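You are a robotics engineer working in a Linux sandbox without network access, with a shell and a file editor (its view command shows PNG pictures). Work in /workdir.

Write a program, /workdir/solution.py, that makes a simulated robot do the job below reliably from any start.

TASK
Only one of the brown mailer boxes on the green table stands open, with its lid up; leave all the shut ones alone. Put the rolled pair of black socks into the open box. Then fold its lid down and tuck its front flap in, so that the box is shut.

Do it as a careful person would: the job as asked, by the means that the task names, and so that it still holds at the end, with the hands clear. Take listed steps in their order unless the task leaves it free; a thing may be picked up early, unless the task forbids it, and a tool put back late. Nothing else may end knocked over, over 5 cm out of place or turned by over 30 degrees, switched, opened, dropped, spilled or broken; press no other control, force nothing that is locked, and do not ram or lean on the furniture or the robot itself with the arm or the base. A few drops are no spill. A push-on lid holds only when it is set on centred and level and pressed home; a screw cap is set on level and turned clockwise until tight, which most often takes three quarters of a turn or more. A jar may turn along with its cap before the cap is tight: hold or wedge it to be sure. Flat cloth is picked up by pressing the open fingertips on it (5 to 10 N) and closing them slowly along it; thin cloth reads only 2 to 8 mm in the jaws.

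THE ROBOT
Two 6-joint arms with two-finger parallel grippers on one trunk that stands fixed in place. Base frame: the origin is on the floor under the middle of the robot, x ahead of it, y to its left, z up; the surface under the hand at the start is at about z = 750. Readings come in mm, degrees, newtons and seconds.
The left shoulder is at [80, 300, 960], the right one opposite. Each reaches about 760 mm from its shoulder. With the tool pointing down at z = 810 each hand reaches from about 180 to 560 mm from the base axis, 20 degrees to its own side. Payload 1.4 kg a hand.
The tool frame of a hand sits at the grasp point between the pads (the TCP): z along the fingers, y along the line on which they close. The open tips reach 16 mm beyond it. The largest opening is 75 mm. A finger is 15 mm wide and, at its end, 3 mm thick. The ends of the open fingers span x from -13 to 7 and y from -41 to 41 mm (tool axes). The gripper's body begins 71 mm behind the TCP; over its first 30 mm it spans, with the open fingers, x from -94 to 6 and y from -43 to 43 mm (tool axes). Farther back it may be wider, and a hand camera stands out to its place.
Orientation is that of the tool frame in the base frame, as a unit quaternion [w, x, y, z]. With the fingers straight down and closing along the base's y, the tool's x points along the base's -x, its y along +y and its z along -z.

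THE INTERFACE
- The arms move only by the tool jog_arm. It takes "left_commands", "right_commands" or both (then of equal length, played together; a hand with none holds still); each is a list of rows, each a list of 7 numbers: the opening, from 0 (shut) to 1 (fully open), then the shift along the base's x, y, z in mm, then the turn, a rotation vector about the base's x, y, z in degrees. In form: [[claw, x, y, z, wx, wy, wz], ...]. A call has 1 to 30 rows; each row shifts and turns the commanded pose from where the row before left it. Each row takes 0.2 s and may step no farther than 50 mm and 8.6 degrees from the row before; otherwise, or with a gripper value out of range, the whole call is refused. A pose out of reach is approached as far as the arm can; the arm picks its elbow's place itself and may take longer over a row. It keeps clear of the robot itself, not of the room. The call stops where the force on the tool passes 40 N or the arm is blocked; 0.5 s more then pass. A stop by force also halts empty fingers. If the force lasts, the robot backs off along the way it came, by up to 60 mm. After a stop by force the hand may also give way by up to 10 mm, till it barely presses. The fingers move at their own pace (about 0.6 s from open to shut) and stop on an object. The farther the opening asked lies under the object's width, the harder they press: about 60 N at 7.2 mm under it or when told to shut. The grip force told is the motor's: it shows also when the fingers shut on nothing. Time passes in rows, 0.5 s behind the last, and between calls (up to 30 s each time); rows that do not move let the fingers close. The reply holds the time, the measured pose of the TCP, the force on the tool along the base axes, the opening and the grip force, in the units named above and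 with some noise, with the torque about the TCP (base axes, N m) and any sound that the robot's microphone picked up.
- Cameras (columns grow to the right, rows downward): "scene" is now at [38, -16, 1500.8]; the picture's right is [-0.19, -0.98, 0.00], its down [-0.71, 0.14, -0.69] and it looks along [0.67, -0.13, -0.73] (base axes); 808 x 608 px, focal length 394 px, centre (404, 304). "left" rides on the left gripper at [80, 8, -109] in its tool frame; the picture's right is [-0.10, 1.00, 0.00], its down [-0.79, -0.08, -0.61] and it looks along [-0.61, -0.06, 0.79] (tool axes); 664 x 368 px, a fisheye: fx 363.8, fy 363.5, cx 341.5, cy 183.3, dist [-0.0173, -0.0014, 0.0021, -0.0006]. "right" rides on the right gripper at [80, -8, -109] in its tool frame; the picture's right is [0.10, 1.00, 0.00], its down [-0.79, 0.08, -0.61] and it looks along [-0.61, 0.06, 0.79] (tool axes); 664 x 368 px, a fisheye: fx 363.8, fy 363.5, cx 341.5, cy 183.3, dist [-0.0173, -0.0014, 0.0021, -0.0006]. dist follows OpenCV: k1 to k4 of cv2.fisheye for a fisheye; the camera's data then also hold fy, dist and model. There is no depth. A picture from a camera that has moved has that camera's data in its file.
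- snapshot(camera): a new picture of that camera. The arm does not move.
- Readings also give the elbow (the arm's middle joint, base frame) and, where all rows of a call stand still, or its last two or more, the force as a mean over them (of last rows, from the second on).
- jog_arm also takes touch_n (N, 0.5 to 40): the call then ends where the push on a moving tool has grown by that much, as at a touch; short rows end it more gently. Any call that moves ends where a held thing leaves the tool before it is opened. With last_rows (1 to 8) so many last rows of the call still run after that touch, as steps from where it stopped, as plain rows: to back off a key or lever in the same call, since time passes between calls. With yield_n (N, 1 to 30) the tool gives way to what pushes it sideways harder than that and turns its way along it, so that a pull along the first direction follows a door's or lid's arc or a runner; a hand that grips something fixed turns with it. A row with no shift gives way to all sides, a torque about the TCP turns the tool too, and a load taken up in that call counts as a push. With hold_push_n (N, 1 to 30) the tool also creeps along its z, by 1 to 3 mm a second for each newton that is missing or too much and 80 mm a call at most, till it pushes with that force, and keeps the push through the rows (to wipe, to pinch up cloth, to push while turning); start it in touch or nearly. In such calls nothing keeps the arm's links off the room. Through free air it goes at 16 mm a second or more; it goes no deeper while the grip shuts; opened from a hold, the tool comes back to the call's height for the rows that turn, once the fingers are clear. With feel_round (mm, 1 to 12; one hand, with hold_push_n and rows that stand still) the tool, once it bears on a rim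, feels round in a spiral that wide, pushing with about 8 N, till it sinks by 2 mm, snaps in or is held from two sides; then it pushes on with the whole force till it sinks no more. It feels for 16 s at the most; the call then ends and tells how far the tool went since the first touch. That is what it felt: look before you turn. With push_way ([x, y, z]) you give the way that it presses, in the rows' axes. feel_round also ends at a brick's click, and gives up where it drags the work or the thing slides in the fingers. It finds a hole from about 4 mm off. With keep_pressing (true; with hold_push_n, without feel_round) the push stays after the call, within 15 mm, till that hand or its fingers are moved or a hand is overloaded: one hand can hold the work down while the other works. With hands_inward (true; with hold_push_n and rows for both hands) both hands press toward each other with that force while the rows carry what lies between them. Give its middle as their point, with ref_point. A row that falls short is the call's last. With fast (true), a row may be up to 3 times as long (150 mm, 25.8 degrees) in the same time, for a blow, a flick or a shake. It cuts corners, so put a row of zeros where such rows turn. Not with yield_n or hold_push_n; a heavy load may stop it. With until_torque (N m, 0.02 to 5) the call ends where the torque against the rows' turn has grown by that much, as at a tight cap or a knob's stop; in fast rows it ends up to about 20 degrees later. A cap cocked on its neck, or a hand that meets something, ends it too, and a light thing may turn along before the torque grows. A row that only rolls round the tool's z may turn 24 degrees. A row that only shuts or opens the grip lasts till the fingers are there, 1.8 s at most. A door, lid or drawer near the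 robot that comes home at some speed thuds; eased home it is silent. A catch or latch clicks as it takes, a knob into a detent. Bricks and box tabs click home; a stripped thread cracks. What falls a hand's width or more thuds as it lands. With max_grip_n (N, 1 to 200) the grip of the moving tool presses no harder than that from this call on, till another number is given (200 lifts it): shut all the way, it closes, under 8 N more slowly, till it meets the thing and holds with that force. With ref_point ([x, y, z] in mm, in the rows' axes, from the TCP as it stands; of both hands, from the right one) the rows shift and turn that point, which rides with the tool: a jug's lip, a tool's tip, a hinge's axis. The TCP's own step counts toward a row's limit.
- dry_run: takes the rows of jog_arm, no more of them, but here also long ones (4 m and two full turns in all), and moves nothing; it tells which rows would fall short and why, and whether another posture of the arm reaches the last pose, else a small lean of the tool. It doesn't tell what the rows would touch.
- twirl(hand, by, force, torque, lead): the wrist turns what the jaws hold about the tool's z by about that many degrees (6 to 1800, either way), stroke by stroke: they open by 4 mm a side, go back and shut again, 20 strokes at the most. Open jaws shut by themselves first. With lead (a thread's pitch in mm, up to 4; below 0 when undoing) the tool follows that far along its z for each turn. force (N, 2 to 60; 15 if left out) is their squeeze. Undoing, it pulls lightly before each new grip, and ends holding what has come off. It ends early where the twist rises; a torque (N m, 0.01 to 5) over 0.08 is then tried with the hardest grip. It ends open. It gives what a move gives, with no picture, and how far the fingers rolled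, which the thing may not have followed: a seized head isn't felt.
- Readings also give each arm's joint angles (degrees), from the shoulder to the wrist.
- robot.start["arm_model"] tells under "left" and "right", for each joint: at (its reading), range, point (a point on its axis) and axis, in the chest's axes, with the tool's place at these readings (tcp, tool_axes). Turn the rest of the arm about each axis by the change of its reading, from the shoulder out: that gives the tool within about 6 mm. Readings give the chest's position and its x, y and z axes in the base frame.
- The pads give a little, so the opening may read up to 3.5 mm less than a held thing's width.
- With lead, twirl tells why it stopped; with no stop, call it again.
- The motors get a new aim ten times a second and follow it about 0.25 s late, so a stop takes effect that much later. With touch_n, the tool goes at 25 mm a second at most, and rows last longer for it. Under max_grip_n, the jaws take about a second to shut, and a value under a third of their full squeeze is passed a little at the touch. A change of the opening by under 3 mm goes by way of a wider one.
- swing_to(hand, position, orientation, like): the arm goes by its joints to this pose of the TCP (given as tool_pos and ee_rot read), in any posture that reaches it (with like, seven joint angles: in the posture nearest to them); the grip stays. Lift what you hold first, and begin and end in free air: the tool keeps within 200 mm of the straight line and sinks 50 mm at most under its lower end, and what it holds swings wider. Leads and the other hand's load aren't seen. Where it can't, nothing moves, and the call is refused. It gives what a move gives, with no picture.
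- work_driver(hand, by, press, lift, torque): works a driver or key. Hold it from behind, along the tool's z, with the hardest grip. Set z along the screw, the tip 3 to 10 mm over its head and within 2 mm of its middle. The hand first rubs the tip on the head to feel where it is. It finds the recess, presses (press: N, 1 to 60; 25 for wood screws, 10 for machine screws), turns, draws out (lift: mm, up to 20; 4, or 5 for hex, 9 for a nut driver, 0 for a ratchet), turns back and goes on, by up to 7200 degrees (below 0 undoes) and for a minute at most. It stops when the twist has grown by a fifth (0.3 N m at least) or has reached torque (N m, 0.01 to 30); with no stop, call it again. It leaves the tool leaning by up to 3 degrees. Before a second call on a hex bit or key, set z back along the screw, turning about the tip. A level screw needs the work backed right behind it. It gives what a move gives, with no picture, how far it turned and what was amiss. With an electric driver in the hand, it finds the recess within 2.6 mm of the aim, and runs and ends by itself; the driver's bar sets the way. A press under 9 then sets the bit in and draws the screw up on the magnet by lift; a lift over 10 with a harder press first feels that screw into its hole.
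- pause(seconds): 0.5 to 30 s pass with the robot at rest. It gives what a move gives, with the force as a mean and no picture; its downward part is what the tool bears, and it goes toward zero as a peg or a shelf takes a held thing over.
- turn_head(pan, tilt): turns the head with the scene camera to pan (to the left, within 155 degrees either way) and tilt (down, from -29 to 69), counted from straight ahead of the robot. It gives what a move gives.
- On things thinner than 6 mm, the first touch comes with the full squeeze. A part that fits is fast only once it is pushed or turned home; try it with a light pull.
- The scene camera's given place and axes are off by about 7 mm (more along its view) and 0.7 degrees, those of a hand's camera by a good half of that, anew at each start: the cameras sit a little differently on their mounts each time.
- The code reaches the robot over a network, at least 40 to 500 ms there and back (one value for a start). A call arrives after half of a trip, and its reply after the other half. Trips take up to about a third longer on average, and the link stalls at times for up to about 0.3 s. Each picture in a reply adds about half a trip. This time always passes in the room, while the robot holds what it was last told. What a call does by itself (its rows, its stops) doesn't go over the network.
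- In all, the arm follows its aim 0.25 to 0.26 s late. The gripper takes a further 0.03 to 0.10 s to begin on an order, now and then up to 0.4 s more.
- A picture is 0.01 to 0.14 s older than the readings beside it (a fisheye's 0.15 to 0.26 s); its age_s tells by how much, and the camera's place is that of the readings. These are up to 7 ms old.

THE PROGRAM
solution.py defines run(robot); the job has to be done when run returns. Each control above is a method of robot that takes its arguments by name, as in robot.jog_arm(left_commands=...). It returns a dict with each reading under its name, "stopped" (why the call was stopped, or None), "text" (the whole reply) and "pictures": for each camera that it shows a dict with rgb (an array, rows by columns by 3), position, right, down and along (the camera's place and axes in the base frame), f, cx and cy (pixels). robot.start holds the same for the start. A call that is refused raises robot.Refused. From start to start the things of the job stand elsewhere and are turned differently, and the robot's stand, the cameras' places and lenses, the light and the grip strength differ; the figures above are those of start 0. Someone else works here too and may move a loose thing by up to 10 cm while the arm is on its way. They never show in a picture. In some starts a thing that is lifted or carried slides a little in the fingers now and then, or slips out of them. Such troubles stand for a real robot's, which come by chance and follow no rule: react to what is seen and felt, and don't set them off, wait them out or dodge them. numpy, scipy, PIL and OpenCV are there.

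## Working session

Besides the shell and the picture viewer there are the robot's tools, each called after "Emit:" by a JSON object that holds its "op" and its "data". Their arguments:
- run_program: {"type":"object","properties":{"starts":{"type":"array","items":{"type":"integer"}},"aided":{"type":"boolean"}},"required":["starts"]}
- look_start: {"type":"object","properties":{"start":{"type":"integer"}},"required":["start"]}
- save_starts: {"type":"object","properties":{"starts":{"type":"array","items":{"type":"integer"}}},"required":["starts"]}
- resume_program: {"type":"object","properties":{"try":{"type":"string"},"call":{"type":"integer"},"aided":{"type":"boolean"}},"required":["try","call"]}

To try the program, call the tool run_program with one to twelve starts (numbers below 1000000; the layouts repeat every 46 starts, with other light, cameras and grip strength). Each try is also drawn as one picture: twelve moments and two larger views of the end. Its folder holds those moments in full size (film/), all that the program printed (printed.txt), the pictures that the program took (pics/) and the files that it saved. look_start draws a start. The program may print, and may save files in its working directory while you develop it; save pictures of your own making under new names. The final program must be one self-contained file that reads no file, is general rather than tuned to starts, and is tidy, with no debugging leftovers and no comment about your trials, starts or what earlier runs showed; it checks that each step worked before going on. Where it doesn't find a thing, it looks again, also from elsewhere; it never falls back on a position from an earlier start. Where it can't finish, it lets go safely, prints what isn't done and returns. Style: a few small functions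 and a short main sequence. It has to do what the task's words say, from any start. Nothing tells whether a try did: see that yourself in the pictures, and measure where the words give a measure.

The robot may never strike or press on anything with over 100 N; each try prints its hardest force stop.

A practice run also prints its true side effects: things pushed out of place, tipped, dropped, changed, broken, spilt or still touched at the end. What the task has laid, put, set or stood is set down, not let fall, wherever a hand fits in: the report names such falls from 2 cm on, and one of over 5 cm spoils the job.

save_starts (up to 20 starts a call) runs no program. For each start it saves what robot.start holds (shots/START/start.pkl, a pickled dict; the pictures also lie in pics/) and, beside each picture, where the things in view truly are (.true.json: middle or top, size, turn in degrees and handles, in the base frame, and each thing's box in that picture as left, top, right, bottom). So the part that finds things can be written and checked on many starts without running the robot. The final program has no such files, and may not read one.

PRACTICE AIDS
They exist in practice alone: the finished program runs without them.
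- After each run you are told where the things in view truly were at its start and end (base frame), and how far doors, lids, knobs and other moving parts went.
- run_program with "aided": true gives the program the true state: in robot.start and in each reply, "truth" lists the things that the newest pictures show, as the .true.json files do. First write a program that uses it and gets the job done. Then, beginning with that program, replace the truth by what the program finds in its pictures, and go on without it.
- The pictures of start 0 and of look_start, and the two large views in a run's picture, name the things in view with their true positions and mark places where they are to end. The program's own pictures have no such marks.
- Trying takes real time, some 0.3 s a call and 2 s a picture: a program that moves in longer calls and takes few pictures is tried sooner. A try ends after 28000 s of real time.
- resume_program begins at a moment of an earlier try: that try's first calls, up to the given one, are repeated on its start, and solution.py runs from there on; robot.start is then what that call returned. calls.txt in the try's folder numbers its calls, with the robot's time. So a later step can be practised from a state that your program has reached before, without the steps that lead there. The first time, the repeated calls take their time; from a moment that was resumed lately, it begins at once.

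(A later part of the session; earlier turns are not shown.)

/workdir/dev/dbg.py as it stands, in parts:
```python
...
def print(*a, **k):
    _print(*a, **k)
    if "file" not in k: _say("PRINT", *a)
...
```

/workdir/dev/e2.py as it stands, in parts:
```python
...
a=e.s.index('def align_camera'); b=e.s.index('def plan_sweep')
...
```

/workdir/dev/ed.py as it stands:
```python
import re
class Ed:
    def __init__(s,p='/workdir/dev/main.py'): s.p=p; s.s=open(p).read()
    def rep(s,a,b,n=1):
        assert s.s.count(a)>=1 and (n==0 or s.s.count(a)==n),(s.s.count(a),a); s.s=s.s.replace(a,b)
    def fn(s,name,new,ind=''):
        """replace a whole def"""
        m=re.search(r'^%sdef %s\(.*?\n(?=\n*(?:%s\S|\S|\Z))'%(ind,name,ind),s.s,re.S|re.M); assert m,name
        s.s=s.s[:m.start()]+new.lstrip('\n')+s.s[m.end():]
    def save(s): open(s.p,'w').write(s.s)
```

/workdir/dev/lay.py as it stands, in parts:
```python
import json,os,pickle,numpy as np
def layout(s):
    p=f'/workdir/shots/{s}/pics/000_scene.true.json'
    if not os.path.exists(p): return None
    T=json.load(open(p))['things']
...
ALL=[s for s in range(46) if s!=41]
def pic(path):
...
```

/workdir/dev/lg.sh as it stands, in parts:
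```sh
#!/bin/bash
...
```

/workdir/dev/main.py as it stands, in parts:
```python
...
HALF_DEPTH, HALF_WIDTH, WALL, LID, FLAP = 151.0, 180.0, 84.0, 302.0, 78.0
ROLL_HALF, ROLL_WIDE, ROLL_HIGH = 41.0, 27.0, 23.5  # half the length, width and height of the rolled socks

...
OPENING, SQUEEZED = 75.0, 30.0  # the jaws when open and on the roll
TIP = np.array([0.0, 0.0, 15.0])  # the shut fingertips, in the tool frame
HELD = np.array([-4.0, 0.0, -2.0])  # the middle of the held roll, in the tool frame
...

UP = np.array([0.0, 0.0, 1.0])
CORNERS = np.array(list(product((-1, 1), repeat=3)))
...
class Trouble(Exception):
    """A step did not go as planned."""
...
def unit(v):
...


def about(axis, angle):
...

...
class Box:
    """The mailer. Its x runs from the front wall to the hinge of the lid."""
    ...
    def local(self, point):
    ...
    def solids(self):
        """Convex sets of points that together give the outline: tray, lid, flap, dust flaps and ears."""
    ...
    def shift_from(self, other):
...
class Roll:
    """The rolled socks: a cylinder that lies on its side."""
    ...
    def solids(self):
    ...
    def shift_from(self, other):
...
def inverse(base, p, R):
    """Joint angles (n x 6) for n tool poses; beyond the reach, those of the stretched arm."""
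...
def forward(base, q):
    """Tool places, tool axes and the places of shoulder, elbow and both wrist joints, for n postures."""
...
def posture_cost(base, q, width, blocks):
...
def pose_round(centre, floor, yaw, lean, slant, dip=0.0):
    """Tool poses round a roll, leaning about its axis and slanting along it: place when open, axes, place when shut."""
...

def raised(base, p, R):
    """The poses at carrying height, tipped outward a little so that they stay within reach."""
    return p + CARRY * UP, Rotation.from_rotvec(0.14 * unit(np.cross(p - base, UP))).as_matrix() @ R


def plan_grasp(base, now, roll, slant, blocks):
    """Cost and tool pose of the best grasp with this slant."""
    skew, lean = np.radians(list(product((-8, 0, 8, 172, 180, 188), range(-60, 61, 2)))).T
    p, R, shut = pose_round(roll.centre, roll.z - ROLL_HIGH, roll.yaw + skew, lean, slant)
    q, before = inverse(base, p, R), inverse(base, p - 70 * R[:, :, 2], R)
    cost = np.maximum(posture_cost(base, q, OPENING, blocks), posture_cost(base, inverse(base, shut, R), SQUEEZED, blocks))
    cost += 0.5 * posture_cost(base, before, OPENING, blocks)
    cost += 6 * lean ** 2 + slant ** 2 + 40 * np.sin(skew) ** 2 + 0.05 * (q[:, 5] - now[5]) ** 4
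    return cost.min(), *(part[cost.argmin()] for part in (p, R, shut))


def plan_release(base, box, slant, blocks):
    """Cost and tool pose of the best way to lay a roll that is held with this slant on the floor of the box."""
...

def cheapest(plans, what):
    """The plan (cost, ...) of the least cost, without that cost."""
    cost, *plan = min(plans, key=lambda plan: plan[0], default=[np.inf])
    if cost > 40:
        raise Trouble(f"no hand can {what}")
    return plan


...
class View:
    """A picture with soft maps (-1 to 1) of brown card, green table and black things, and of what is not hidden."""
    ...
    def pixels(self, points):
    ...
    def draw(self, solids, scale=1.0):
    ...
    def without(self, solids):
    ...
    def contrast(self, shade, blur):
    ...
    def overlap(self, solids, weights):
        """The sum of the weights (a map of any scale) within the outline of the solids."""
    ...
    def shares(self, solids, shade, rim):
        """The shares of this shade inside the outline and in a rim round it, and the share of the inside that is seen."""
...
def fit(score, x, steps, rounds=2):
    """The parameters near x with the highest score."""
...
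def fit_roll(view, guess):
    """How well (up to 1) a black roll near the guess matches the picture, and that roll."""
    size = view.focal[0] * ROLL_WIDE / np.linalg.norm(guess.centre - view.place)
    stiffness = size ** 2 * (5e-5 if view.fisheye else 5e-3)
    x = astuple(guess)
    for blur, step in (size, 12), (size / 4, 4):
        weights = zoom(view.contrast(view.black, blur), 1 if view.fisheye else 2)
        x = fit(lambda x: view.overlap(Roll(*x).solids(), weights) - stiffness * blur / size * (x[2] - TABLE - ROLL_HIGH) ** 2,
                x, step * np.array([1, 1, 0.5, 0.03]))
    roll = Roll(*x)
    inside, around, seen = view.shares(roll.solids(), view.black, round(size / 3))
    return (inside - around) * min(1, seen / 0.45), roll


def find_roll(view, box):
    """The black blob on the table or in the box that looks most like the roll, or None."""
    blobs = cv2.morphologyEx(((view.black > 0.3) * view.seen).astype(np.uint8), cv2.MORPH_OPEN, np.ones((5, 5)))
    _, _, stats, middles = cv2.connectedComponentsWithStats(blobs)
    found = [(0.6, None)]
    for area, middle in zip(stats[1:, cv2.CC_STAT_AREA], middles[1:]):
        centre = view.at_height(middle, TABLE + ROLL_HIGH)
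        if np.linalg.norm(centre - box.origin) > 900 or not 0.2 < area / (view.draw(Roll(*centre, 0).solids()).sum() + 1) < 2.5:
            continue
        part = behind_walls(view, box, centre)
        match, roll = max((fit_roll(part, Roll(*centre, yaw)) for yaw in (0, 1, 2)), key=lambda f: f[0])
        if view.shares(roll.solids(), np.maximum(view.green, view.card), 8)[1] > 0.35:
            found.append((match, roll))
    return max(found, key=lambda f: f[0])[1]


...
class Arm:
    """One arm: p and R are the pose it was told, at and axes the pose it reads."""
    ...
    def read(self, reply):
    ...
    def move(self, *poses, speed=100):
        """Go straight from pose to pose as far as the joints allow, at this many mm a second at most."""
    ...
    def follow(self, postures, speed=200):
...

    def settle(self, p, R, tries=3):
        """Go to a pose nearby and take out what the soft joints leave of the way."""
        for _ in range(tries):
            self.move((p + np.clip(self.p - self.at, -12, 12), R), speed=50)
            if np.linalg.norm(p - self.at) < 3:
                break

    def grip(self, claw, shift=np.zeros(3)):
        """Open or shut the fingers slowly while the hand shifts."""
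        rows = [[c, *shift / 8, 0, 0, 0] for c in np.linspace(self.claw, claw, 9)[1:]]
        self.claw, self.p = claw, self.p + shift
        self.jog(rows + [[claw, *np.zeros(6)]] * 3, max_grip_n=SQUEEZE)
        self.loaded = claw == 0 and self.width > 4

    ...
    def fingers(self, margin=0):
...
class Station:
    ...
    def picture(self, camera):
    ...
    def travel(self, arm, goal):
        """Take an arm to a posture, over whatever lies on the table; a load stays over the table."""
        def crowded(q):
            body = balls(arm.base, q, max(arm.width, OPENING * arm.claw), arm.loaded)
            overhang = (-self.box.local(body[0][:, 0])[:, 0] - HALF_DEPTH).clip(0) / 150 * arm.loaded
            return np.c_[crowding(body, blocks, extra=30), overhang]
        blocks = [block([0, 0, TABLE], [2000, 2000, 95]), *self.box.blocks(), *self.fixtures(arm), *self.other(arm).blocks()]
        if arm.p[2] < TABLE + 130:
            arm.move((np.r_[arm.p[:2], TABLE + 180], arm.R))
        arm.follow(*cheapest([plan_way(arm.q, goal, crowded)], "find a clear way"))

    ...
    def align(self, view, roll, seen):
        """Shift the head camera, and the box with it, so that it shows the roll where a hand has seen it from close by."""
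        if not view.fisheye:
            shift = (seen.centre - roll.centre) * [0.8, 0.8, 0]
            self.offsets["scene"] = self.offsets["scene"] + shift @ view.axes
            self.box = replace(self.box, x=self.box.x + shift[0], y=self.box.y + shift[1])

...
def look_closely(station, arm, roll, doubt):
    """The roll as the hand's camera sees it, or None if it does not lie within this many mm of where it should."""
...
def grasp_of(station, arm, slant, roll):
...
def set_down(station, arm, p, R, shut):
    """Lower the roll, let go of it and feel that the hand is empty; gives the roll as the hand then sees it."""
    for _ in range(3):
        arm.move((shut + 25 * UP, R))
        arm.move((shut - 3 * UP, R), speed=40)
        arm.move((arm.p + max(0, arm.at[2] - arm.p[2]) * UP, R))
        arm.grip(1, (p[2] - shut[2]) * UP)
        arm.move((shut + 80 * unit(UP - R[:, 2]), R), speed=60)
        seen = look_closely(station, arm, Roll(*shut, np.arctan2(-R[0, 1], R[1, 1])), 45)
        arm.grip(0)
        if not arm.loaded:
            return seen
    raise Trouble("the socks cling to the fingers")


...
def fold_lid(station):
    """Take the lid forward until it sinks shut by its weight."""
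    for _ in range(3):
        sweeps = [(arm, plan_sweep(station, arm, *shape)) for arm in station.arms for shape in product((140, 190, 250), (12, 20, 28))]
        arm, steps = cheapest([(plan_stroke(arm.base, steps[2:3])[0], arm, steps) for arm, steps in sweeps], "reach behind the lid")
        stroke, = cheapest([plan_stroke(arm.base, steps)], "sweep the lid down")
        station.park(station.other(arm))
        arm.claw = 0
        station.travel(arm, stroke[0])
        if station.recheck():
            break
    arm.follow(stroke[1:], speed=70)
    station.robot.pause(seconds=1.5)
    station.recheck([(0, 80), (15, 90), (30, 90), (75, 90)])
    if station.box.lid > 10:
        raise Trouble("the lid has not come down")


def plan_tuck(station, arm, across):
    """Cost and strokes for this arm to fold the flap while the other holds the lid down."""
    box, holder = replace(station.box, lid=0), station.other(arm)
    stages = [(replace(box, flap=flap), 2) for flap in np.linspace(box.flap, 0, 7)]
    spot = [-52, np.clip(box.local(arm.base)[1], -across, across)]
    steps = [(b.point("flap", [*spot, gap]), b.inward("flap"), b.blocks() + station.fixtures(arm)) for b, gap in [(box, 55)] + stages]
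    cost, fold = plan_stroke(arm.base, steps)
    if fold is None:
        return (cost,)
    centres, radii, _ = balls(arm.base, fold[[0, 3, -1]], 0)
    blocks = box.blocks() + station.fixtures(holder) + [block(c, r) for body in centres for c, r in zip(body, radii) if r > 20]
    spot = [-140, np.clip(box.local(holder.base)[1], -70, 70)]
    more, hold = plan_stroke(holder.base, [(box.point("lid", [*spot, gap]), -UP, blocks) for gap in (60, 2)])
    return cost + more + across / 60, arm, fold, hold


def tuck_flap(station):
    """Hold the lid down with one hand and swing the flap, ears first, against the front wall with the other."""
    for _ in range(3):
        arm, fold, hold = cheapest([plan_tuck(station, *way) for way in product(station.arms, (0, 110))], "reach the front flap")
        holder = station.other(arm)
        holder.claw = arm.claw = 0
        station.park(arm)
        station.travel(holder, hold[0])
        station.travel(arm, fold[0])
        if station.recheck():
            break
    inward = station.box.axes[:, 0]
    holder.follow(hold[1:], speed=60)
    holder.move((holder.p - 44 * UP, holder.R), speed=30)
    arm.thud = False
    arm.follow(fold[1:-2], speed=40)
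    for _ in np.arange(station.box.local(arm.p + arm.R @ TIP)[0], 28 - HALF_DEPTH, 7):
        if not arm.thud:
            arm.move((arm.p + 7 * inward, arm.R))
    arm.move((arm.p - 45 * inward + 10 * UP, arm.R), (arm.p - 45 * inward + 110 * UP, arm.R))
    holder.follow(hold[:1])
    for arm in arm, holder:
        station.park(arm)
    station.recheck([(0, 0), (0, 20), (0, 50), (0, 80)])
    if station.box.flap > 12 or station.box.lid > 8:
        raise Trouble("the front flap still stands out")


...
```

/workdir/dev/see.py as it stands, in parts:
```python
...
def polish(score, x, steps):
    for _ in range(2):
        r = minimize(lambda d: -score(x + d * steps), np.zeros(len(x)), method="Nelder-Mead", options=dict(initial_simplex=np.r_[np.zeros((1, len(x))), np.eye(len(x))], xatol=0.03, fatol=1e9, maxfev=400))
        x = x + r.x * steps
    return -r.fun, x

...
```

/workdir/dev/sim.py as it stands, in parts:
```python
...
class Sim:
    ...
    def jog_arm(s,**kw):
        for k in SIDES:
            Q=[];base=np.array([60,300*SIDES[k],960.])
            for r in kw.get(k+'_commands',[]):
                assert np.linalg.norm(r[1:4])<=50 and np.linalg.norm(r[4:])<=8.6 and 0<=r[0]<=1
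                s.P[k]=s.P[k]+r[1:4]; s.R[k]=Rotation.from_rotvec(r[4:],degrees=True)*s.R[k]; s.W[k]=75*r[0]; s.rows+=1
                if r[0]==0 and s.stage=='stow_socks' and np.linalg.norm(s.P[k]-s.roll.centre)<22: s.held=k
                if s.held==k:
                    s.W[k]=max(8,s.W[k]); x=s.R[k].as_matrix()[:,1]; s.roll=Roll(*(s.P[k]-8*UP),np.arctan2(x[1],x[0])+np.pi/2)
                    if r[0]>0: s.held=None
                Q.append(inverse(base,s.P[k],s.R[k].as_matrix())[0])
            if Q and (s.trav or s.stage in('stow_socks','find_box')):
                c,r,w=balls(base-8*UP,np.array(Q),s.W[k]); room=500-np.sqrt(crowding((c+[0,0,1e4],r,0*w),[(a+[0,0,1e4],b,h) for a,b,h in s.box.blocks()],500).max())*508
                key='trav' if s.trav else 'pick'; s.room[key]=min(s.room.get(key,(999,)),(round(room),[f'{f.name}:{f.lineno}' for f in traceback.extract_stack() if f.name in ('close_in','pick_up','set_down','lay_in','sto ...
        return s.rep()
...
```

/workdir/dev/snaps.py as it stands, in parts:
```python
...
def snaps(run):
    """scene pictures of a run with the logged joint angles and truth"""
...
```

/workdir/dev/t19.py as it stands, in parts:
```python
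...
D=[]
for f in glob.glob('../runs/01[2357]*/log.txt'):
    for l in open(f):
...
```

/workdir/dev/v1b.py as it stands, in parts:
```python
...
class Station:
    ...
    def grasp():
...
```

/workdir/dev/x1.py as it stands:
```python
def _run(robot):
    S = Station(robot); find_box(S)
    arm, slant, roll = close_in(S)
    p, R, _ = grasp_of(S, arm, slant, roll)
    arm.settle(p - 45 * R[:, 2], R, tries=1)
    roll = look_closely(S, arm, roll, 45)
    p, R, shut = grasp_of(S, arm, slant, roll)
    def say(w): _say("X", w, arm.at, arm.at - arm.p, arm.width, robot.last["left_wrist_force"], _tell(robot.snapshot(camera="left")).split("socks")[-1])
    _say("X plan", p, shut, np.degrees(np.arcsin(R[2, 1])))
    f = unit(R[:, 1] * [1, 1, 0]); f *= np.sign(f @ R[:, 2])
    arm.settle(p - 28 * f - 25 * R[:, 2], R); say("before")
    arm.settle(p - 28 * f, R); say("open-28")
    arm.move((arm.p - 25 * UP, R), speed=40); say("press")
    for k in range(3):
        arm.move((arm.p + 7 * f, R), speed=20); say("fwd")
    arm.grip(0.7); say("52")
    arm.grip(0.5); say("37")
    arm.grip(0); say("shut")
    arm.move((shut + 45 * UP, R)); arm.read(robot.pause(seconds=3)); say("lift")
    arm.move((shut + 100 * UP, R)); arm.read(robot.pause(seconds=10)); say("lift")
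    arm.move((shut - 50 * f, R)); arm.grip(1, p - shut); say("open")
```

```bash
cd /workdir/dev; cat > e4.py <<'E'
from ed import *
e=Ed()
e.fn('plan_grasp','''
def plan_grasp(base, now, roll, slant, blocks):
    """Cost and tool pose of the best grasp with this slant; at the end of the reach it may fall a little short."""
    skew, lean, short = np.array(list(product(np.radians((-8, 0, 8, 172, 180, 188)), np.radians(range(-60, 61, 2)), (0, 12, 24)))).T
    centre = roll.centre + np.outer(short, unit((base - roll.centre) * LEVEL))
    p, R, shut = pose_round(centre, roll.z - ROLL_HIGH, roll.yaw + skew, lean, slant)
    q, before = inverse(base, p, R), inverse(base, p - 70 * R[:, :, 2], R)
    cost = np.maximum(posture_cost(base, q, OPENING, blocks), posture_cost(base, inverse(base, shut, R), SQUEEZED, blocks))
    cost += 0.5 * posture_cost(base, before, OPENING, blocks)
    cost += 6 * lean ** 2 + slant ** 2 + 40 * np.sin(skew) ** 2 + 0.25 * short + 0.05 * (q[:, 5] - now[5]) ** 4
    return cost.min(), *(part[cost.argmin()] for part in (p, R, shut))
''')
e.rep('UP = np.array([0.0, 0.0, 1.0])','UP, LEVEL = np.array([[0.0, 0.0, 1.0], [1.0, 1.0, 0.0]])')
e.rep('(seen.centre - roll.centre) * [0.8, 0.8, 0]','0.8 * (seen.centre - roll.centre) * LEVEL')
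e.rep('''    stiffness = size ** 2 * (5e-5 if view.fisheye else 5e-3)
''','')
e.rep('stiffness * blur / size * (x[2]','0.01 * size * blur * (x[2]')
e.rep('[[claw, *np.zeros(6)]] * 3,','[[claw, *np.zeros(6)]] * 8,')
e.fn('pick_up','''
def surround(station, arm, slant, roll):
    """Bring the open fingers round the roll under the hand's camera, following it if it rolls aside; gives the grasp."""
    for distance in (45, 0):
        for _ in range(3):
            p, R, shut = grasp_of(station, arm, slant, roll)
            arm.settle(p - distance * R[:, 2], R)
            before, roll = roll, look_closely(station, arm, roll, 50)
            if not roll:
                raise Trouble("the socks do not lie where they were seen")
            if roll.shift_from(before) < 9:
                break
    return p, R, shut


def pick_up(station, arm, slant, roll):
    """Grip the roll and lift it; if the fingers catch only its edge, draw it nearer and grip again."""
    for least in (14, 10, 4):
        p, R, shut = arm.grasp = surround(station, arm, slant, roll)
        arm.move((arm.p + 1.6 * (shut - p), R))
        arm.grip(0)
        if arm.width > least:
            return arm.move(raised(arm.base, p, R))
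        nearer = shut - 60 * R[:, 2] * LEVEL
        arm.move((nearer, R), speed=40)
        arm.grip(1, p - shut)
        roll = roll_at(nearer, R)
    raise Trouble("the fingers find no hold on the socks")
''')
e.rep('''def raised(base, p, R):''','''def roll_at(p, R):
    """The roll that a hand in this pose holds."""
    return Roll(*(p + R @ HELD), np.arctan2(-R[0, 1], R[1, 1]))


def raised(base, p, R):''')
e.rep('Roll(*shut, np.arctan2(-R[0, 1], R[1, 1]))','roll_at(shut, R)')
e.rep('arm.grip(1, (p[2] - shut[2]) * UP)','arm.grip(1, p - shut)')
e.rep('def settle(self, p, R, tries=3):','def settle(self, p, R):')
e.rep('        for _ in range(tries):\n            self.move((p + np','        for _ in range(2):\n            self.move((p + np')
e.rep('replace(station.box, lid=0), station','replace(station.box, lid=0, flap=80), station')
e.rep('np.linspace(box.flap, 0, 7)','np.linspace(box.flap, 12, 6)')
e.rep('spot = [-52,','spot = [-58,')
e.rep('''    return cost + more + across / 60, arm, fold, hold
''','''    if hold is None:
        return (more,)
    tilt = 1 + forward(holder.base, hold[-1])[1][0, 2, 2]
    return cost + more + 25 * tilt + across / 60, arm, fold, hold
''')
e.rep('''    arm.follow(fold[1:-2], speed=40)
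    for _ in np.arange(station.box.local(arm.p + arm.R @ TIP)[0], 28 - HALF_DEPTH, 7):
        if not arm.thud:
            arm.move((arm.p + 7 * inward, arm.R))
''','''    arm.follow(fold[1:-1], speed=40)
    for _ in range(12):
        if arm.thud or (arm.p - arm.at) @ inward > 28 or station.box.local(arm.at + arm.axes @ TIP)[0] > 25 - HALF_DEPTH:
            break
        arm.move((arm.p + 7 * inward, arm.R))
''')
e.rep('arm.move((arm.p - 45 * inward + 10 * UP, arm.R), (arm.p - 45 * inward + 110 * UP, arm.R))','arm.follow(fold[-2::-1], speed=80)')
e.rep('[(0, 80), (15, 90),','[(0, 80), (0, 105), (15, 90),')
e.save()
E
python3 e4.py; cat > t21.py <<'E'
from snaps import *
import sys
off=np.array([5,-4,0.]); cam=np.array([80,8,-109.]); A=np.array([[-0.10,1,0],[-0.79,-0.08,-0.61],[-0.61,-0.06,0.79]]).T
out=[]
for f in ['017_start24/pics/019','017_start24/pics/023','017_start24/pics/028','017_start24/pics/033','017_start24/pics/042','016_start24/pics/038']:
    P=pic(f'../runs/{f}_left.png'); v=View(P,off); a=Arm.__new__(Arm); a.axes=v.axes@np.linalg.inv(A); a.at=P['position']-a.axes@cam; a.width=75
    v=v.without(a.fingers(2) + [a.at + (CORNERS * [50, 70, 12] + [-44, 0, -74]) @ a.axes.T])
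    m,r=fit_roll(v,Roll(770,220,776,1.57)); print(f,round(m,2),r.centre,np.degrees(r.yaw).round())
    im=P['rgb'].copy(); cv2.drawContours(im,cv2.findContours(v.draw(r.solids()),0,1)[0],-1,(255,0,0),1); out.append(im[:260,160:480])
cv2.imwrite('../pics/a.png',np.vstack([np.hstack(out[:3]),np.hstack(out[3:])])[:,:,::-1])
E
python3 t21.py
```

```text
017_start24/pics/019 0.82 [772.4 215.3 777.4] 87.0
017_start24/pics/023 0.89 [770.4 212.9 778.8] 91.0
017_start24/pics/028 0.77 [770.7 211.1 777.8] 90.0
017_start24/pics/033 0.77 [815.5 192.5 773.6] 89.0
017_start24/pics/042 0.85 [808.9 211.6 778.8] 87.0
016_start24/pics/038 0.87 [800.9 206.6 774. ] 78.0
```

View /workdir/pics/a.png

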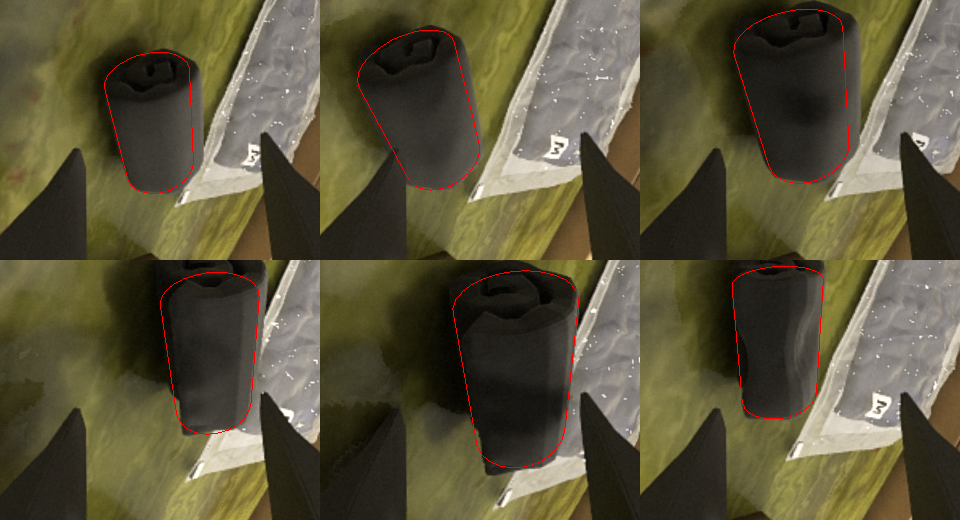

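```bash
cd /workdir/dev; cat > e5.py <<'E'
from ed import *
e=Ed()
e.rep('41.0, 27.0, 23.5','43.0, 28.0, 25.0')
e.rep('''            before, roll = roll, look_closely(station, arm, roll, 50)
            if not roll:
                raise Trouble("the socks do not lie where they were seen")
            if roll.shift_from(before) < 9:
                break
''','''            if not (seen := look_closely(station, arm, roll, 60)):
                raise Trouble("the socks do not lie where they were seen")
            shift, across = seen.centre - roll.centre, unit(R[:, 1] * LEVEL)
            if distance == 0:  # one end of the roll is out of the picture
                shift = shift @ across * across
            roll = Roll(*(roll.centre + shift), seen.yaw)
            if np.linalg.norm(shift) < 9:
                break
''')
e.save()
s=Ed('sim.py'); s.rep('773.5','775'); s.rep('max(8,s.W[k])','max(28,s.W[k])'); s.rep('<22: s.held','<30: s.held'); s.save()
E
python3 e5.py; export OMP_NUM_THREADS=1; (python3 sim.py 0 12 15 8 27 2 & python3 sim.py 0 6 45 14 42 9; wait); cat main.py dbg.py > ../solution.py
```

```text
6 ta_box 0.1 L re_socks 0.0 re_box 0.1 re_lid 1.4 R sw_down 7.5 re_flap 2.7 L 337 8s
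12 ta_box 0.1 L re_socks 0.1 re_box 0.0 re_lid 0.3 R sw_down 2.9 re_flap 22.4 R 385 9s
15 ta_box 8.1 L re_socks 4.1 re_box 4.6 re_lid 0.4 R sw_down 2.7 re_flap 1.7 L (8, 'set_down:727') 394 6s
45 ta_box 0.2 L re_socks 0.0 re_box 0.2 re_lid 3.8 R sw_down 10.5 re_flap 3.1 L (16, 'set_down:727') 377 9s
8 ta_box 6.1 L re_socks 2.6 re_box 3.3 re_lid 0.3 R sw_down 2.4 re_flap 1.5 L (8, 'set_down:724') 358 7s
14 ta_box 3.7 L re_socks 3.7 re_box 0.0 re_lid 0.2 R sw_down 1.6 re_flap 1.8 L 381 11s
27 ta_box 5.4 L re_socks 5.4 re_box 0.0 re_lid 0.2 R sw_down 1.9 re_flap 1.5 L 372 8s
42 ta_box 5.0 L re_socks 4.8 re_box 0.3 re_lid 0.2 R sw_down 1.8 re_flap 1.4 L 346 8s
2 ta_box 0.2 L re_socks 0.2 re_box 0.0 re_lid 0.2 L sw_down 1.7 re_flap 1.9 R 369 9s
9 ta_box 2.6 L re_socks 2.6 re_box 0.0 re_lid 0.2 R sw_down 1.8 re_flap 1.5 L (7, 'pick_up:708') 331 7s
```

Emit:
{"op": "run_program", "data": {"starts": [24,27,15,45], "aided": true}}

```text
start 24: the program ran to its end; ended at 177 s after 73 calls; force stops 0; side effects: none; picture: runs/018_start24/film.png
truly, at the start (base frame, mm): rolled socks middle [766.0, 220.0, 780.0], turned -91.0 degrees; mailer box top [508.0, 1.0, 753.0], turned -135.0 degrees; mailer box lid middle [596.0, -87.0, 979.0], turned to 79.9 degrees (shut 0.0, open 112.0); front flap middle [570.0, -60.0, 1166.0], turned to 90.0 degrees (shut 0.0, open 90.0); dust flap middle [455.0, -182.0, 971.0], turned to 0.0 degrees (shut 0.0, open 60.0); bagged grey top middle [345.0, -473.0, 783.0], turned -136.0 degrees; bagged light blue top middle [323.0, -495.0, 798.0], turned -133.0 degrees; bagged black top middle [370.0, -488.0, 764.0], turned -137.0 degrees; bagged rainbow top middle [335.0, -563.0, 815.0], turned -138.0 degrees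; mailer box middle [508.0, 1.0, 792.0], turned -135.0 degrees; bagged orange sweatshirt middle [534.0, -647.0, 775.0], turned -138.0 degrees; dust flap middle [691.0, 54.0, 971.0], turned to 0.0 degrees (shut 0.0, open 60.0); bagged yellow top middle [510.0, -688.0, 797.0], turned -147.0 degrees
truly, at the end (base frame, mm): rolled socks middle [447.0, 53.0, 779.0]; mailer box top [509.0, 1.0, 753.0], turned -135.0 degrees; mailer box lid middle [510.0, 0.0, 832.0], turned to -0.0 degrees (shut 0.0, open 112.0); front flap middle [405.0, 105.0, 793.0], turned to 0.1 degrees (shut 0.0, open 90.0); bagged light blue top middle [323.0, -495.0, 798.0], turned -133.0 degrees; bagged grey top middle [345.0, -473.0, 783.0], turned -136.0 degrees; bagged rainbow top middle [335.0, -563.0, 815.0], turned -138.0 degrees; bagged black top middle [370.0, -488.0, 764.0], turned -137.0 degrees; dust flap middle [393.0, -121.0, 798.0], turned to 1.0 degrees (shut 0.0, open 60.0); bagged yellow top middle [510.0, -688.0, 797.0], turned -147.0 degrees; bagged orange sweatshirt middle [534.0, -647.0, 775.0], turned -138.0 degrees
truly, parts that move: mailer box lid turns from 0 (shut) to 112 (open) degrees: 79.9 at the start, -0 to 79.9 on the way, -0 at the end; front flap turns from 0 (shut) to 90 (open) degrees: 90 at the start, -0 to 90 on the way, 0.1 at the end; dust flap turns from 0 (shut) to 60 (open) degrees: 0 at the start, 0 to 0.1 on the way, 0.1 at the end; dust flap turns from 0 (shut) to 60 (open) degrees: 0 at the start, 0 to 0.1 on the way, 0.1 at the end; dust flap turns from 0 (shut) to 60 (open) degrees: 0 at the start, 0 to 1 on the way, 1 at the end; dust flap turns from 0 (shut) to 60 (open) degrees: 0.2 at the start, 0.2 to 0.3 on the way, 0.3 at the end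; dust flap turns from 0 (shut) to 60 (open) degrees: 0.2 at the start, 0.2 to 0.3 on the way, 0.3 at the end; dust flap turns from 0 (shut) to 60 (open) degrees: 0.3 at the start, 0.3 to 0.3 on the way, 0.3 at the end
The socks are in the box and the box is shut.

start 27: the program ran to its end; ended at 72 s after 40 calls; force stops 0; side effects: none; picture: runs/018_start27/film.png
truly, at the start (base frame, mm): rolled socks middle [786.0, 267.0, 780.0], turned -108.0 degrees; mailer box top [537.0, -41.0, 753.0], turned -132.0 degrees; mailer box lid middle [631.0, -124.0, 979.0], turned to 79.9 degrees (shut 0.0, open 112.0); front flap middle [603.0, -99.0, 1166.0], turned to 90.0 degrees (shut 0.0, open 90.0); dust flap middle [496.0, -227.0, 971.0], turned to 0.0 degrees (shut 0.0, open 60.0); bagged grey top middle [380.0, -509.0, 783.0], turned -136.0 degrees; bagged light blue top middle [359.0, -530.0, 798.0], turned -133.0 degrees; bagged black top middle [405.0, -524.0, 764.0], turned -137.0 degrees; bagged rainbow top middle [370.0, -599.0, 815.0], turned -138.0 degrees; mailer box middle [538.0, -42.0, 792.0], turned -132.0 degrees; bagged orange sweatshirt middle [570.0, -683.0, 775.0], turned -138.0 degrees; dust flap middle [717.0, 23.0, 971.0], turned to 0.0 degrees (shut 0.0, open 60.0)
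truly, at the end (base frame, mm): rolled socks middle [817.0, 257.0, 777.0]; mailer box top [537.0, -41.0, 753.0], turned -132.0 degrees; mailer box lid middle [631.0, -124.0, 979.0], turned to 79.9 degrees (shut 0.0, open 112.0); front flap middle [603.0, -99.0, 1166.0], turned to 90.0 degrees (shut 0.0, open 90.0); bagged light blue top middle [359.0, -530.0, 798.0], turned -133.0 degrees; bagged grey top middle [380.0, -509.0, 783.0], turned -136.0 degrees; bagged rainbow top middle [370.0, -599.0, 815.0], turned -138.0 degrees; bagged black top middle [405.0, -524.0, 764.0], turned -137.0 degrees; dust flap middle [496.0, -227.0, 971.0], turned to 0.0 degrees (shut 0.0, open 60.0)
truly, parts that move: mailer box lid turns from 0 (shut) to 112 (open) degrees: 79.9 at the start, 79.9 to 79.9 on the way, 79.9 at the end; front flap turns from 0 (shut) to 90 (open) degrees: 90 at the start, 90 to 90 on the way, 90 at the end; dust flap turns from 0 (shut) to 60 (open) degrees: 0 at the start, 0 to 0 on the way, 0 at the end; dust flap turns from 0 (shut) to 60 (open) degrees: 0 at the start, 0 to 0 on the way, 0 at the end; dust flap turns from 0 (shut) to 60 (open) degrees: 0 at the start, 0 to 0 on the way, 0 at the end
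stow_socks: the socks do not lie where they were seen
stow_socks: no hand can take the socks to the box
stow_socks: no hand can take the socks to the box
stow_socks: no hand can take the socks to the box
stow_socks: no hand can take the socks to the box
stow_socks: no hand can take the socks to the box
Not done: stow socks, fold lid, tuck flap

start 15: the program ran to its end; ended at 201 s after 85 calls; force stops 0; side effects: none; picture: runs/018_start15/film.png
truly, at the start (base frame, mm): rolled socks middle [735.0, 144.0, 780.0], turned 79.0 degrees; mailer box top [627.0, -187.0, 753.0], turned -131.0 degrees; mailer box lid middle [722.0, -269.0, 979.0], turned to 79.9 degrees (shut 0.0, open 112.0); front flap middle [693.0, -245.0, 1166.0], turned to 90.0 degrees (shut 0.0, open 90.0); dust flap middle [587.0, -374.0, 971.0], turned to 0.0 degrees (shut 0.0, open 60.0); bagged grey top middle [310.0, -509.0, 783.0], turned -136.0 degrees; bagged black top middle [334.0, -524.0, 764.0], turned -137.0 degrees; bagged light blue top middle [288.0, -530.0, 798.0], turned -133.0 degrees; mailer box middle [628.0, -188.0, 792.0], turned -131.0 degrees; bagged rainbow top middle [300.0, -599.0, 815.0], turned -138.0 degrees; bagged orange sweatshirt middle [499.0, -683.0, 775.0], turned -138.0 degrees; bagged yellow top middle [475.0, -724.0, 797.0], turned -147.0 degrees
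truly, at the end (base frame, mm): rolled socks middle [611.0, -185.0, 777.0]; mailer box lid middle [633.0, -190.0, 832.0], turned to -0.0 degrees (shut 0.0, open 112.0); front flap middle [520.0, -93.0, 793.0], turned to 0.0 degrees (shut 0.0, open 90.0); bagged light blue top middle [288.0, -530.0, 798.0], turned -133.0 degrees; bagged grey top middle [310.0, -509.0, 783.0], turned -136.0 degrees; bagged rainbow top middle [300.0, -599.0, 815.0], turned -138.0 degrees; bagged black top middle [334.0, -524.0, 764.0], turned -137.0 degrees; dust flap middle [525.0, -318.0, 798.0], turned to 0.8 degrees (shut 0.0, open 60.0); bagged yellow top middle [475.0, -724.0, 797.0], turned -147.0 degrees; bagged orange sweatshirt middle [499.0, -683.0, 775.0], turned -138.0 degrees
truly, parts that move: mailer box lid turns from 0 (shut) to 112 (open) degrees: 79.9 at the start, -0 to 79.9 on the way, -0 at the end; front flap turns from 0 (shut) to 90 (open) degrees: 90 at the start, 0 to 90 on the way, 0 at the end; dust flap turns from 0 (shut) to 60 (open) degrees: 0 at the start, 0 to 0.8 on the way, 0.8 at the end; dust flap turns from 0 (shut) to 60 (open) degrees: 0 at the start, 0 to 0 on the way, 0 at the end; dust flap turns from 0 (shut) to 60 (open) degrees: 0 at the start, 0 to 0 on the way, 0 at the end; front flap turns from 0 (shut) to 90 (open) degrees: 90 at the start, 90 to 90 on the way, 90 at the end; front flap turns from 0 (shut) to 90 (open) degrees: 0 at the start, 0 to 0 on the way, 0 at the end; front flap turns from 0 (shut) to 90 (open) degrees: 0 at the start, 0 to 0 on the way, 0 at the end
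The socks are in the box and the box is shut.

start 45: the program ran to its end; ended at 160 s after 70 calls; force stops 0; side effects: none; picture: runs/018_start45/film.png
truly, at the start (base frame, mm): rolled socks middle [515.0, 233.0, 780.0], turned -54.0 degrees; mailer box top [568.0, -90.0, 753.0], turned -90.0 degrees; mailer box lid middle [693.0, -90.0, 979.0], turned to 79.9 degrees (shut 0.0, open 112.0); front flap middle [656.0, -90.0, 1166.0], turned to 90.0 degrees (shut 0.0, open 90.0); dust flap middle [660.0, -257.0, 971.0], turned to 0.0 degrees (shut 0.0, open 60.0); mailer box middle [569.0, -90.0, 792.0], turned -90.0 degrees; dust flap middle [660.0, 77.0, 971.0], turned to 0.0 degrees (shut 0.0, open 60.0); bagged navy top middle [817.0, 327.0, 782.0], turned -88.0 degrees
truly, at the end (base frame, mm): rolled socks middle [557.0, -70.0, 777.0]; mailer box top [587.0, -87.0, 753.0], turned -90.0 degrees; mailer box lid middle [589.0, -87.0, 832.0], turned to -0.0 degrees (shut 0.0, open 112.0); front flap middle [440.0, -87.0, 793.0], turned to 0.1 degrees (shut 0.0, open 90.0); dust flap middle [592.0, -255.0, 798.0], turned to 1.0 degrees (shut 0.0, open 60.0)
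truly, parts that move: mailer box lid turns from 0 (shut) to 112 (open) degrees: 79.9 at the start, -0 to 79.9 on the way, -0 at the end; front flap turns from 0 (shut) to 90 (open) degrees: 90 at the start, -0 to 90 on the way, 0.1 at the end; dust flap turns from 0 (shut) to 60 (open) degrees: 0 at the start, 0 to 0.2 on the way, 0.2 at the end; dust flap turns from 0 (shut) to 60 (open) degrees: 0 at the start, 0 to 0.2 on the way, 0.2 at the end; dust flap turns from 0 (shut) to 60 (open) degrees: 0 at the start, 0 to 1 on the way, 1 at the end; front flap turns from 0 (shut) to 90 (open) degrees: 90 at the start, 90 to 90 on the way, 90 at the end; front flap turns from 0 (shut) to 90 (open) degrees: 0 at the start, 0 to 0 on the way, 0 at the end; front flap turns from 0 (shut) to 90 (open) degrees: 0 at the start, 0 to 0 on the way, 0 at the end
The socks are in the box and the box is shut.
```

```bash
cd /workdir/dev; cat > sm.py <<'E'
"""compact summary of run logs: sm.py PREFIX"""
import sys,glob,re
for d in sorted(glob.glob(f'/workdir/runs/{sys.argv[1]}*')):
    out=[];W={};last=None;lb=None
    for l in open(d+'/log.txt'):
        l=re.sub(r'\[[\d.]+s\]','',l.strip()); n=lambda s:[round(float(x)) for x in re.findall(r'-?\d+\.?\d*',s)]
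        if l.startswith('jog'):
            m=re.search(r'#(\d+) (.) .* w=([\d.]+)',l); w=round(float(m[3]))
            if 0<w<70 and abs(w-W.get(m[2],-9))>2: out.append(f'w{w}')
            if not(0<w<70) or abs(w-W.get(m[2],-9))>2: W[m[2]]=w
            if last=='thud': out[-1]+=f"(e{round(sum(x*x for x in n(re.search(r'err=(.*?])',l)[1]))**.5)})"
            last=None
        elif l.startswith('fit_roll'): v=n(l[13:]); out.append(f'r{l[10:13]}:{v[0]},{v[1]}')
        elif l.startswith('find_roll'): v=n(l); out.append(f'R{v[0]},{v[1]}' if v else 'Rnone')
        elif l.startswith('fit_box'):
            v=n(l)
            if not v: out.append('Bnone')
            elif not lb or max(abs(a-b) for a,b in zip(v[:5],lb[:5]))>6: out.append('B'+','.join(map(str,v[:5]))); lb=v
        elif l.startswith('align'): out.append('A%d,%d'%tuple(n(l)[:2]))
        elif l.startswith('choose'): out.append(l[13]+l.split()[-1])
        elif l.startswith('cheapest') and float(l.split()[-1])>(12 if 'clear way' in l else 5): out.append('c_'+'_'.join(l.split()[-2:]))
        elif '!!' in l:
            s=re.sub(r"\[|\]|'|heard: | None|; the commanded.*",'',l).replace(' !! ',':'); out.append(s); last='thud' if 'thud' in s else None
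        elif l.startswith('PRINT'): out.append('OK' if 'is shut' in l else '<<'+l[6:]+'>>')
    print(d.split('/')[-1],' '.join(out))
E
python3 sm.py 018
```

```text
018_start15 B657,-196,-132,80,92 R777,142 c_box_15.4 l-36 c_socks_7.6 r.80:750,121 R777,142 A-27,-21 c_box_12.0 l-42 c_socks_6.2 r.89:748,124 A-3,4 c_socks_5.5 r.89:742,120 c_socks_5.3 r.80:757,98 c_socks_5.6 r.79:768,95 w28 c_box_5.3 B630,-212,-131,80,99 w22 r.00:602,-168 w1 R617,-211 #62:thud(e6) B631,-209,-132,-2,80 B638,-212,-131,-6,76 #78:thud(e6) B637,-212,-132,-4,-4 OK
018_start24 B516,2,-134,80,87 R780,228 c_box_5.3 l-12 c_socks_5.3 r.90:776,213 A-3,-14 r.89:815,206 c_socks_12.3 r.87:814,208 c_socks_12.2 r.82:811,207 w21 B514,-8,-134,80,86 r.97:441,44 R451,41 A-10,4 B507,-5,-134,80,86 #50:thud(e7) B506,-4,-135,-1,80 #66:thud(e19) B510,-7,-134,-1,6 OK
018_start27 B531,-39,-130,81,84 B530,-38,-130,82,103 R769,265 l-24 r.79:810,280 R770,266 A40,14 c_box_9.7 l-18 c_socks_9.6 r.74:808,277 A-3,-3 c_socks_9.3 r.81:870,291 <<stow_socks: the socks do not lie where they were seen>> R514,-684 <<stow_socks: no hand can take the socks to the box>> R514,-684 <<stow_socks: no hand can take the socks to the box>> R514,-684 <<stow_socks: no hand can take the socks to the box>> R514,-684 <<stow_socks: no hand can take the socks to the box>> R515,-685 <<stow_socks: no hand can take the socks to the box>> <<Not done: stow socks, fold lid, tuck flap>>
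018_start45 B572,-80,-89,81,87 R510,240 l6 r.94:521,226 A11,-14 r.93:517,223 r.91:520,229 w33 B580,-88,-89,80,86 r.98:544,-93 R553,-73 A-9,-20 c_down_9.3 B573,-104,-89,80,87 #47:thud(e8) B569,-106,-89,0,81 #64:thud(e11) B589,-102,-89,0,0 OK
```

```bash
cd /workdir/dev; F='grep -v -e q=.-\?3[345].-1[345] -e ==== -e ^reach -e ^take'; ./lg.sh 018_start27 all | $F | sed -n 2,26p | cut -c1-150;  ./lg.sh 018_start15 all | $F | sed -n '/w=28/,/find_roll/p' | cut -c1-170; ./lg.sh 018_start45 all | $F | sed -n '/w=33/,$p' | sed -n '5,34p' | cut -c1-170; python3 mont.py 3 0.65 200,150,600,450 $(ls ../runs/018_start27/pics/*left.png | tail -2) $(ls ../runs/018_start27/pics/*scene.png | tail -1) $(ls ../runs/018_start15/pics/*left.png | tail -2) $(ls ../runs/018_start45/pics/*left.png | tail -1)
```

```text
camera_offset [4 -5 14]
camera_offset [-1 -6 5]
fit_box 531 -38 -130 lid 81 flap 83 [97 29 99]
#3 l t=5 n=3 at=[399 299 924] err=[0 0 -5] 0 q=[0 25 84 71 0 0] F=[0 0 -2] w=75 bl=79 box=[538 -42 792] -132 0 socks=[786 267 780] -108 0
#5 r t=8 n=3 at=[396 -302 923] err=[-1 0 -6] 0 q=[0 25 85 70 0 0] F=[-3 0 -3] w=75
fit_box 530 -37 -130 lid 82 flap 103 [97 27 100]
find_roll [769 265 774] 74 local [-13 385 24]
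choose_grasp left -24
#12 l t=22 n=17 at=[747 254 957] err=[0 -1 7] 0 q=[-4 54 51 17 -14 -81] F=[5 0 1] w=75
#13 l t=24 n=6 at=[695 228 838] err=[-1 1 -12] 1 q=[-7 53 74 5 -17 -83] F=[3 0 0] w=75
fit_roll 0.79 [810 279 779] 74
#16 l t=26 n=4 at=[696 228 917] err=[0 1 -12] 1 q=[-7 47 66 19 -17 -83] F=[-4 1 -2] w=75
find_roll [770 265 773] 73 local [-12 387 23]
align [39 14 5]
choose_grasp left -18
#20 l t=39 n=25 at=[771 274 957] err=[-2 0 4] 0 q=[1 57 56 0 -4 -81] F=[-15 0 0] w=75
#21 l t=41 n=7 at=[711 254 833] err=[-2 0 -12] 1 q=[-2 55 81 -14 -6 -82] F=[1 0 -1] w=75
fit_roll 0.74 [807 276 783] 74
align [-2 -3 3]
#24 l t=44 n=6 at=[762 268 846] err=[1 -1 9] 0 q=[0 65 60 -6 -4 -82] F=[-11 0 2] w=75 socks=[807 261 776]
#25 l t=45 n=3 at=[759 269 826] err=[3 -1 11] 0 q=[0 67 62 -9 -4 -82] F=[2 0 1] w=75 socks=[817 258 777]
fit_roll 0.81 [870 290 779] 71
PRINT stow_socks: the socks do not lie where they were seen
#28 l t=48 n=3 at=[724 266 838] err=[0 0 -7] 1 q=[0 57 77 -13 -4 -82] F=[8 0 -2] w=75 socks=[817 257 777]
#29 l t=49 n=5 at=[724 267 915] err=[0 0 -14] 1 q=[0 49 73 -1 -4 -82] F=[0 0 -2] w=75
```

View /workdir/pics/a.png

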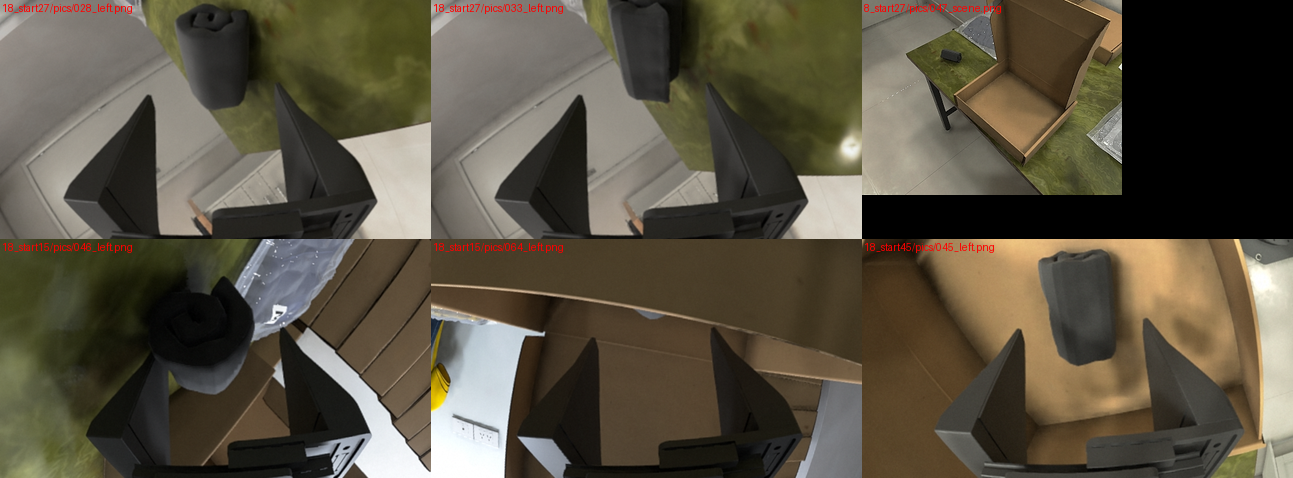

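```bash
cd /workdir/dev
cat > hands.py <<'E'
from snaps import *
cam=np.array([80,8,-109.]); A=np.array([[-0.10,1,0],[-0.79,-0.08,-0.61],[-0.61,-0.06,0.79]]).T
def hands(run):
    F=sorted(glob.glob(run+'/pics/*_left.png'))[1:]; L=open(run+'/log.txt').read().split('\n')
    off=np.array(re.search(r'\] \[(.*)\]',L[0])[1].split(),float); k=0
    for l in L:
        if 'snap left' in l:
            m=re.search(r'socks=\[(.*?)\],(\S+?),',l); f=F[k]; k+=1
            if not m: continue
            P=pic(f); v=View(P,off); a=Arm.__new__(Arm); a.axes=v.axes@np.linalg.inv(A); a.at=P['position']-a.axes@cam; a.width=75
            yield f,v.without(a.fingers(2) + [a.at + (CORNERS * [50, 70, 12] + [-44, 0, -74]) @ a.axes.T]),a,np.array(m[1].split(','),float),m[2]=='None'
E
cat > t22.py <<'E'
from hands import *
def sol(x):
    a = np.linspace(0, 4 * np.pi, 48, endpoint=False)
    return [x[:3]+np.c_[np.repeat([-x[6], x[6]], 24), x[4] * np.cos(a), x[5] * np.sin(a)]@about(2,x[3]).T]
def ft(v,x,free,k,z0=782):
    x=np.array(x,float); x0=x.copy(); size=v.focal[0]*27/np.linalg.norm(x[:3]-v.place)
    for blur,step in (size,12),(size/4,4):
        w=v.contrast(v.black,blur)
        def sc(y):
            z=x.copy(); z[free]=y
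            return v.overlap(sol(z),w)-size*blur*(k*(z[2]-z0)**2+0.02*((z[4:]-x0[4:])**2).sum())
        x[free]=fit(sc,x[free],step*np.array([1,1,.5,.03,.3,.3,.3])[free])
    return x
for run in ['013_start15','015_start12','018_start15','018_start24','018_start27','018_start45']:
    for f,v,a,t,awake in hands('../runs/'+run):
        g=[*t,np.arctan2(-a.axes[0,1],a.axes[1,1])]
        x1=ft(v,g+[27,23.5,41],[0,1,2,3],5e-5); x2=ft(v,g+[28,24,42.5],[0,1,2,3,4,5],2e-3)
        print(run[:3],run[9:],f[-12:-9],'AW' if awake else 'sl',int(np.linalg.norm(a.at-t)),(x1[:3]-t).round(),(x2[:3]-t).round(),x2[4:6])
E
OMP_NUM_THREADS=1 python3 t22.py | sed 's/  */ /g; s/\. / /g; s/\.\]/]/g'; cat > t23.py <<'E'
from snaps import *
import main
f,v,T=list(snaps('../runs/018_start27'))[-1]; b=Box(531,-39,np.radians(-40))
_f=main.fit_roll
def g(v,r):
    m,r=_f(v,r); print(round(m,2),r.centre,round(np.degrees(r.yaw)),100*np.array(v.shares(r.solids(),np.maximum(v.green,v.card),8))); return m,r
main.fit_roll=g; find_roll(v,b)
im=np.hstack([v.picture['rgb'][150:608,150:],np.dstack([(v.black*v.seen+1)*127]*3).astype(np.uint8)[150:608,150:]]); cv2.imwrite('../pics/a.png',im[:,:,::-1]); print(v.pixels(np.array([475,-698,775]))-150)
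E
python3 t23.py
```

```text
013 15 029 sl 85 [ 5 -5 11] [ 12 -12 5] [28.3 25 ]
013 15 032 sl 71 [ 6 -6 8] [ 10 -11 2] [28.3 23.6]
013 15 068 AW 1274 [259 167 757] [ 286 -1325 757] [28 24]
015 12 021 sl 108 [-8 19 2] [-6 18 -5] [28.4 22.6]
015 12 025 sl 57 [-8 17 -2] [-5 16 -7] [28.9 22.6]
015 12 043 AW 79 [ 0 0 -6] [ 0 1 -6] [26.8 23.1]
018 15 019 sl 100 [11 -4 6] [ 12 -13 3] [28.2 23.8]
018 15 032 sl 96 [11 -6 6] [ 12 -13 3] [28.1 23.8]
018 15 037 AW 57 [ 4 -7 8] [ 5 -11 7] [27.7 23.6]
018 15 042 AW 28 [ 6 -4 8] [ 6 -8 7] [26.9 25.4]
018 15 046 AW 27 [ 5 2 10] [ 6 -4 8] [27.6 25 ]
018 15 064 AW 94 [-174 134 5] [ 278 -229 5] [28 23.9]
018 24 018 sl 101 [1 2 6] [ 6 -3 2] [28.6 25 ]
018 24 023 AW 76 [10 -6 5] [10 -6 4] [26.2 23.2]
018 24 027 AW 62 [10 -5 5] [11 -6 4] [26.6 23.8]
018 24 030 AW 24 [ 8 -5 6] [ 9 -6 5] [26.3 24.1]
018 24 049 AW 80 [ -6 -11 2] [ -6 -11 0] [27.3 23.9]
018 27 018 sl 119 [-2 -4 18] [16 6 7] [28.1 27 ]
018 27 028 sl 97 [ 2 0 16] [15 6 10] [28.3 27 ]
018 27 033 AW 81 [15 9 14] [24 15 10] [28.4 24.9]
018 45 018 sl 106 [ 5 -5 -5] [ 5 -6 -6] [27.2 22.9]
018 45 023 sl 42 [ 1 -8 -4] [ 2 -9 -8] [28 22.9]
018 45 028 AW 11 [ 1 -5 -4] [ 2 -5 3] [26.9 23.8]
018 45 045 AW 84 [ -2 -22 10] [ 1 -21 4] [28.1 24.1]
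0.0 [1280.    76.4  775. ] 0 [0. 0. 0.]
0.0 [1280.    76.4  775. ] 57 [0. 0. 0.]
0.0 [1280.    76.4  775. ] 115 [0. 0. 0.]
0.73 [805.1 257.9 774. ] 89 [30.8 99.9 99.8]
0.72 [809.6 255.3 774.4] 74 [32.5 99.9 99.8]
0.71 [808.8 255.8 774.8] 75 [33.2 99.9 99.8]
[560.2 197.9]
```

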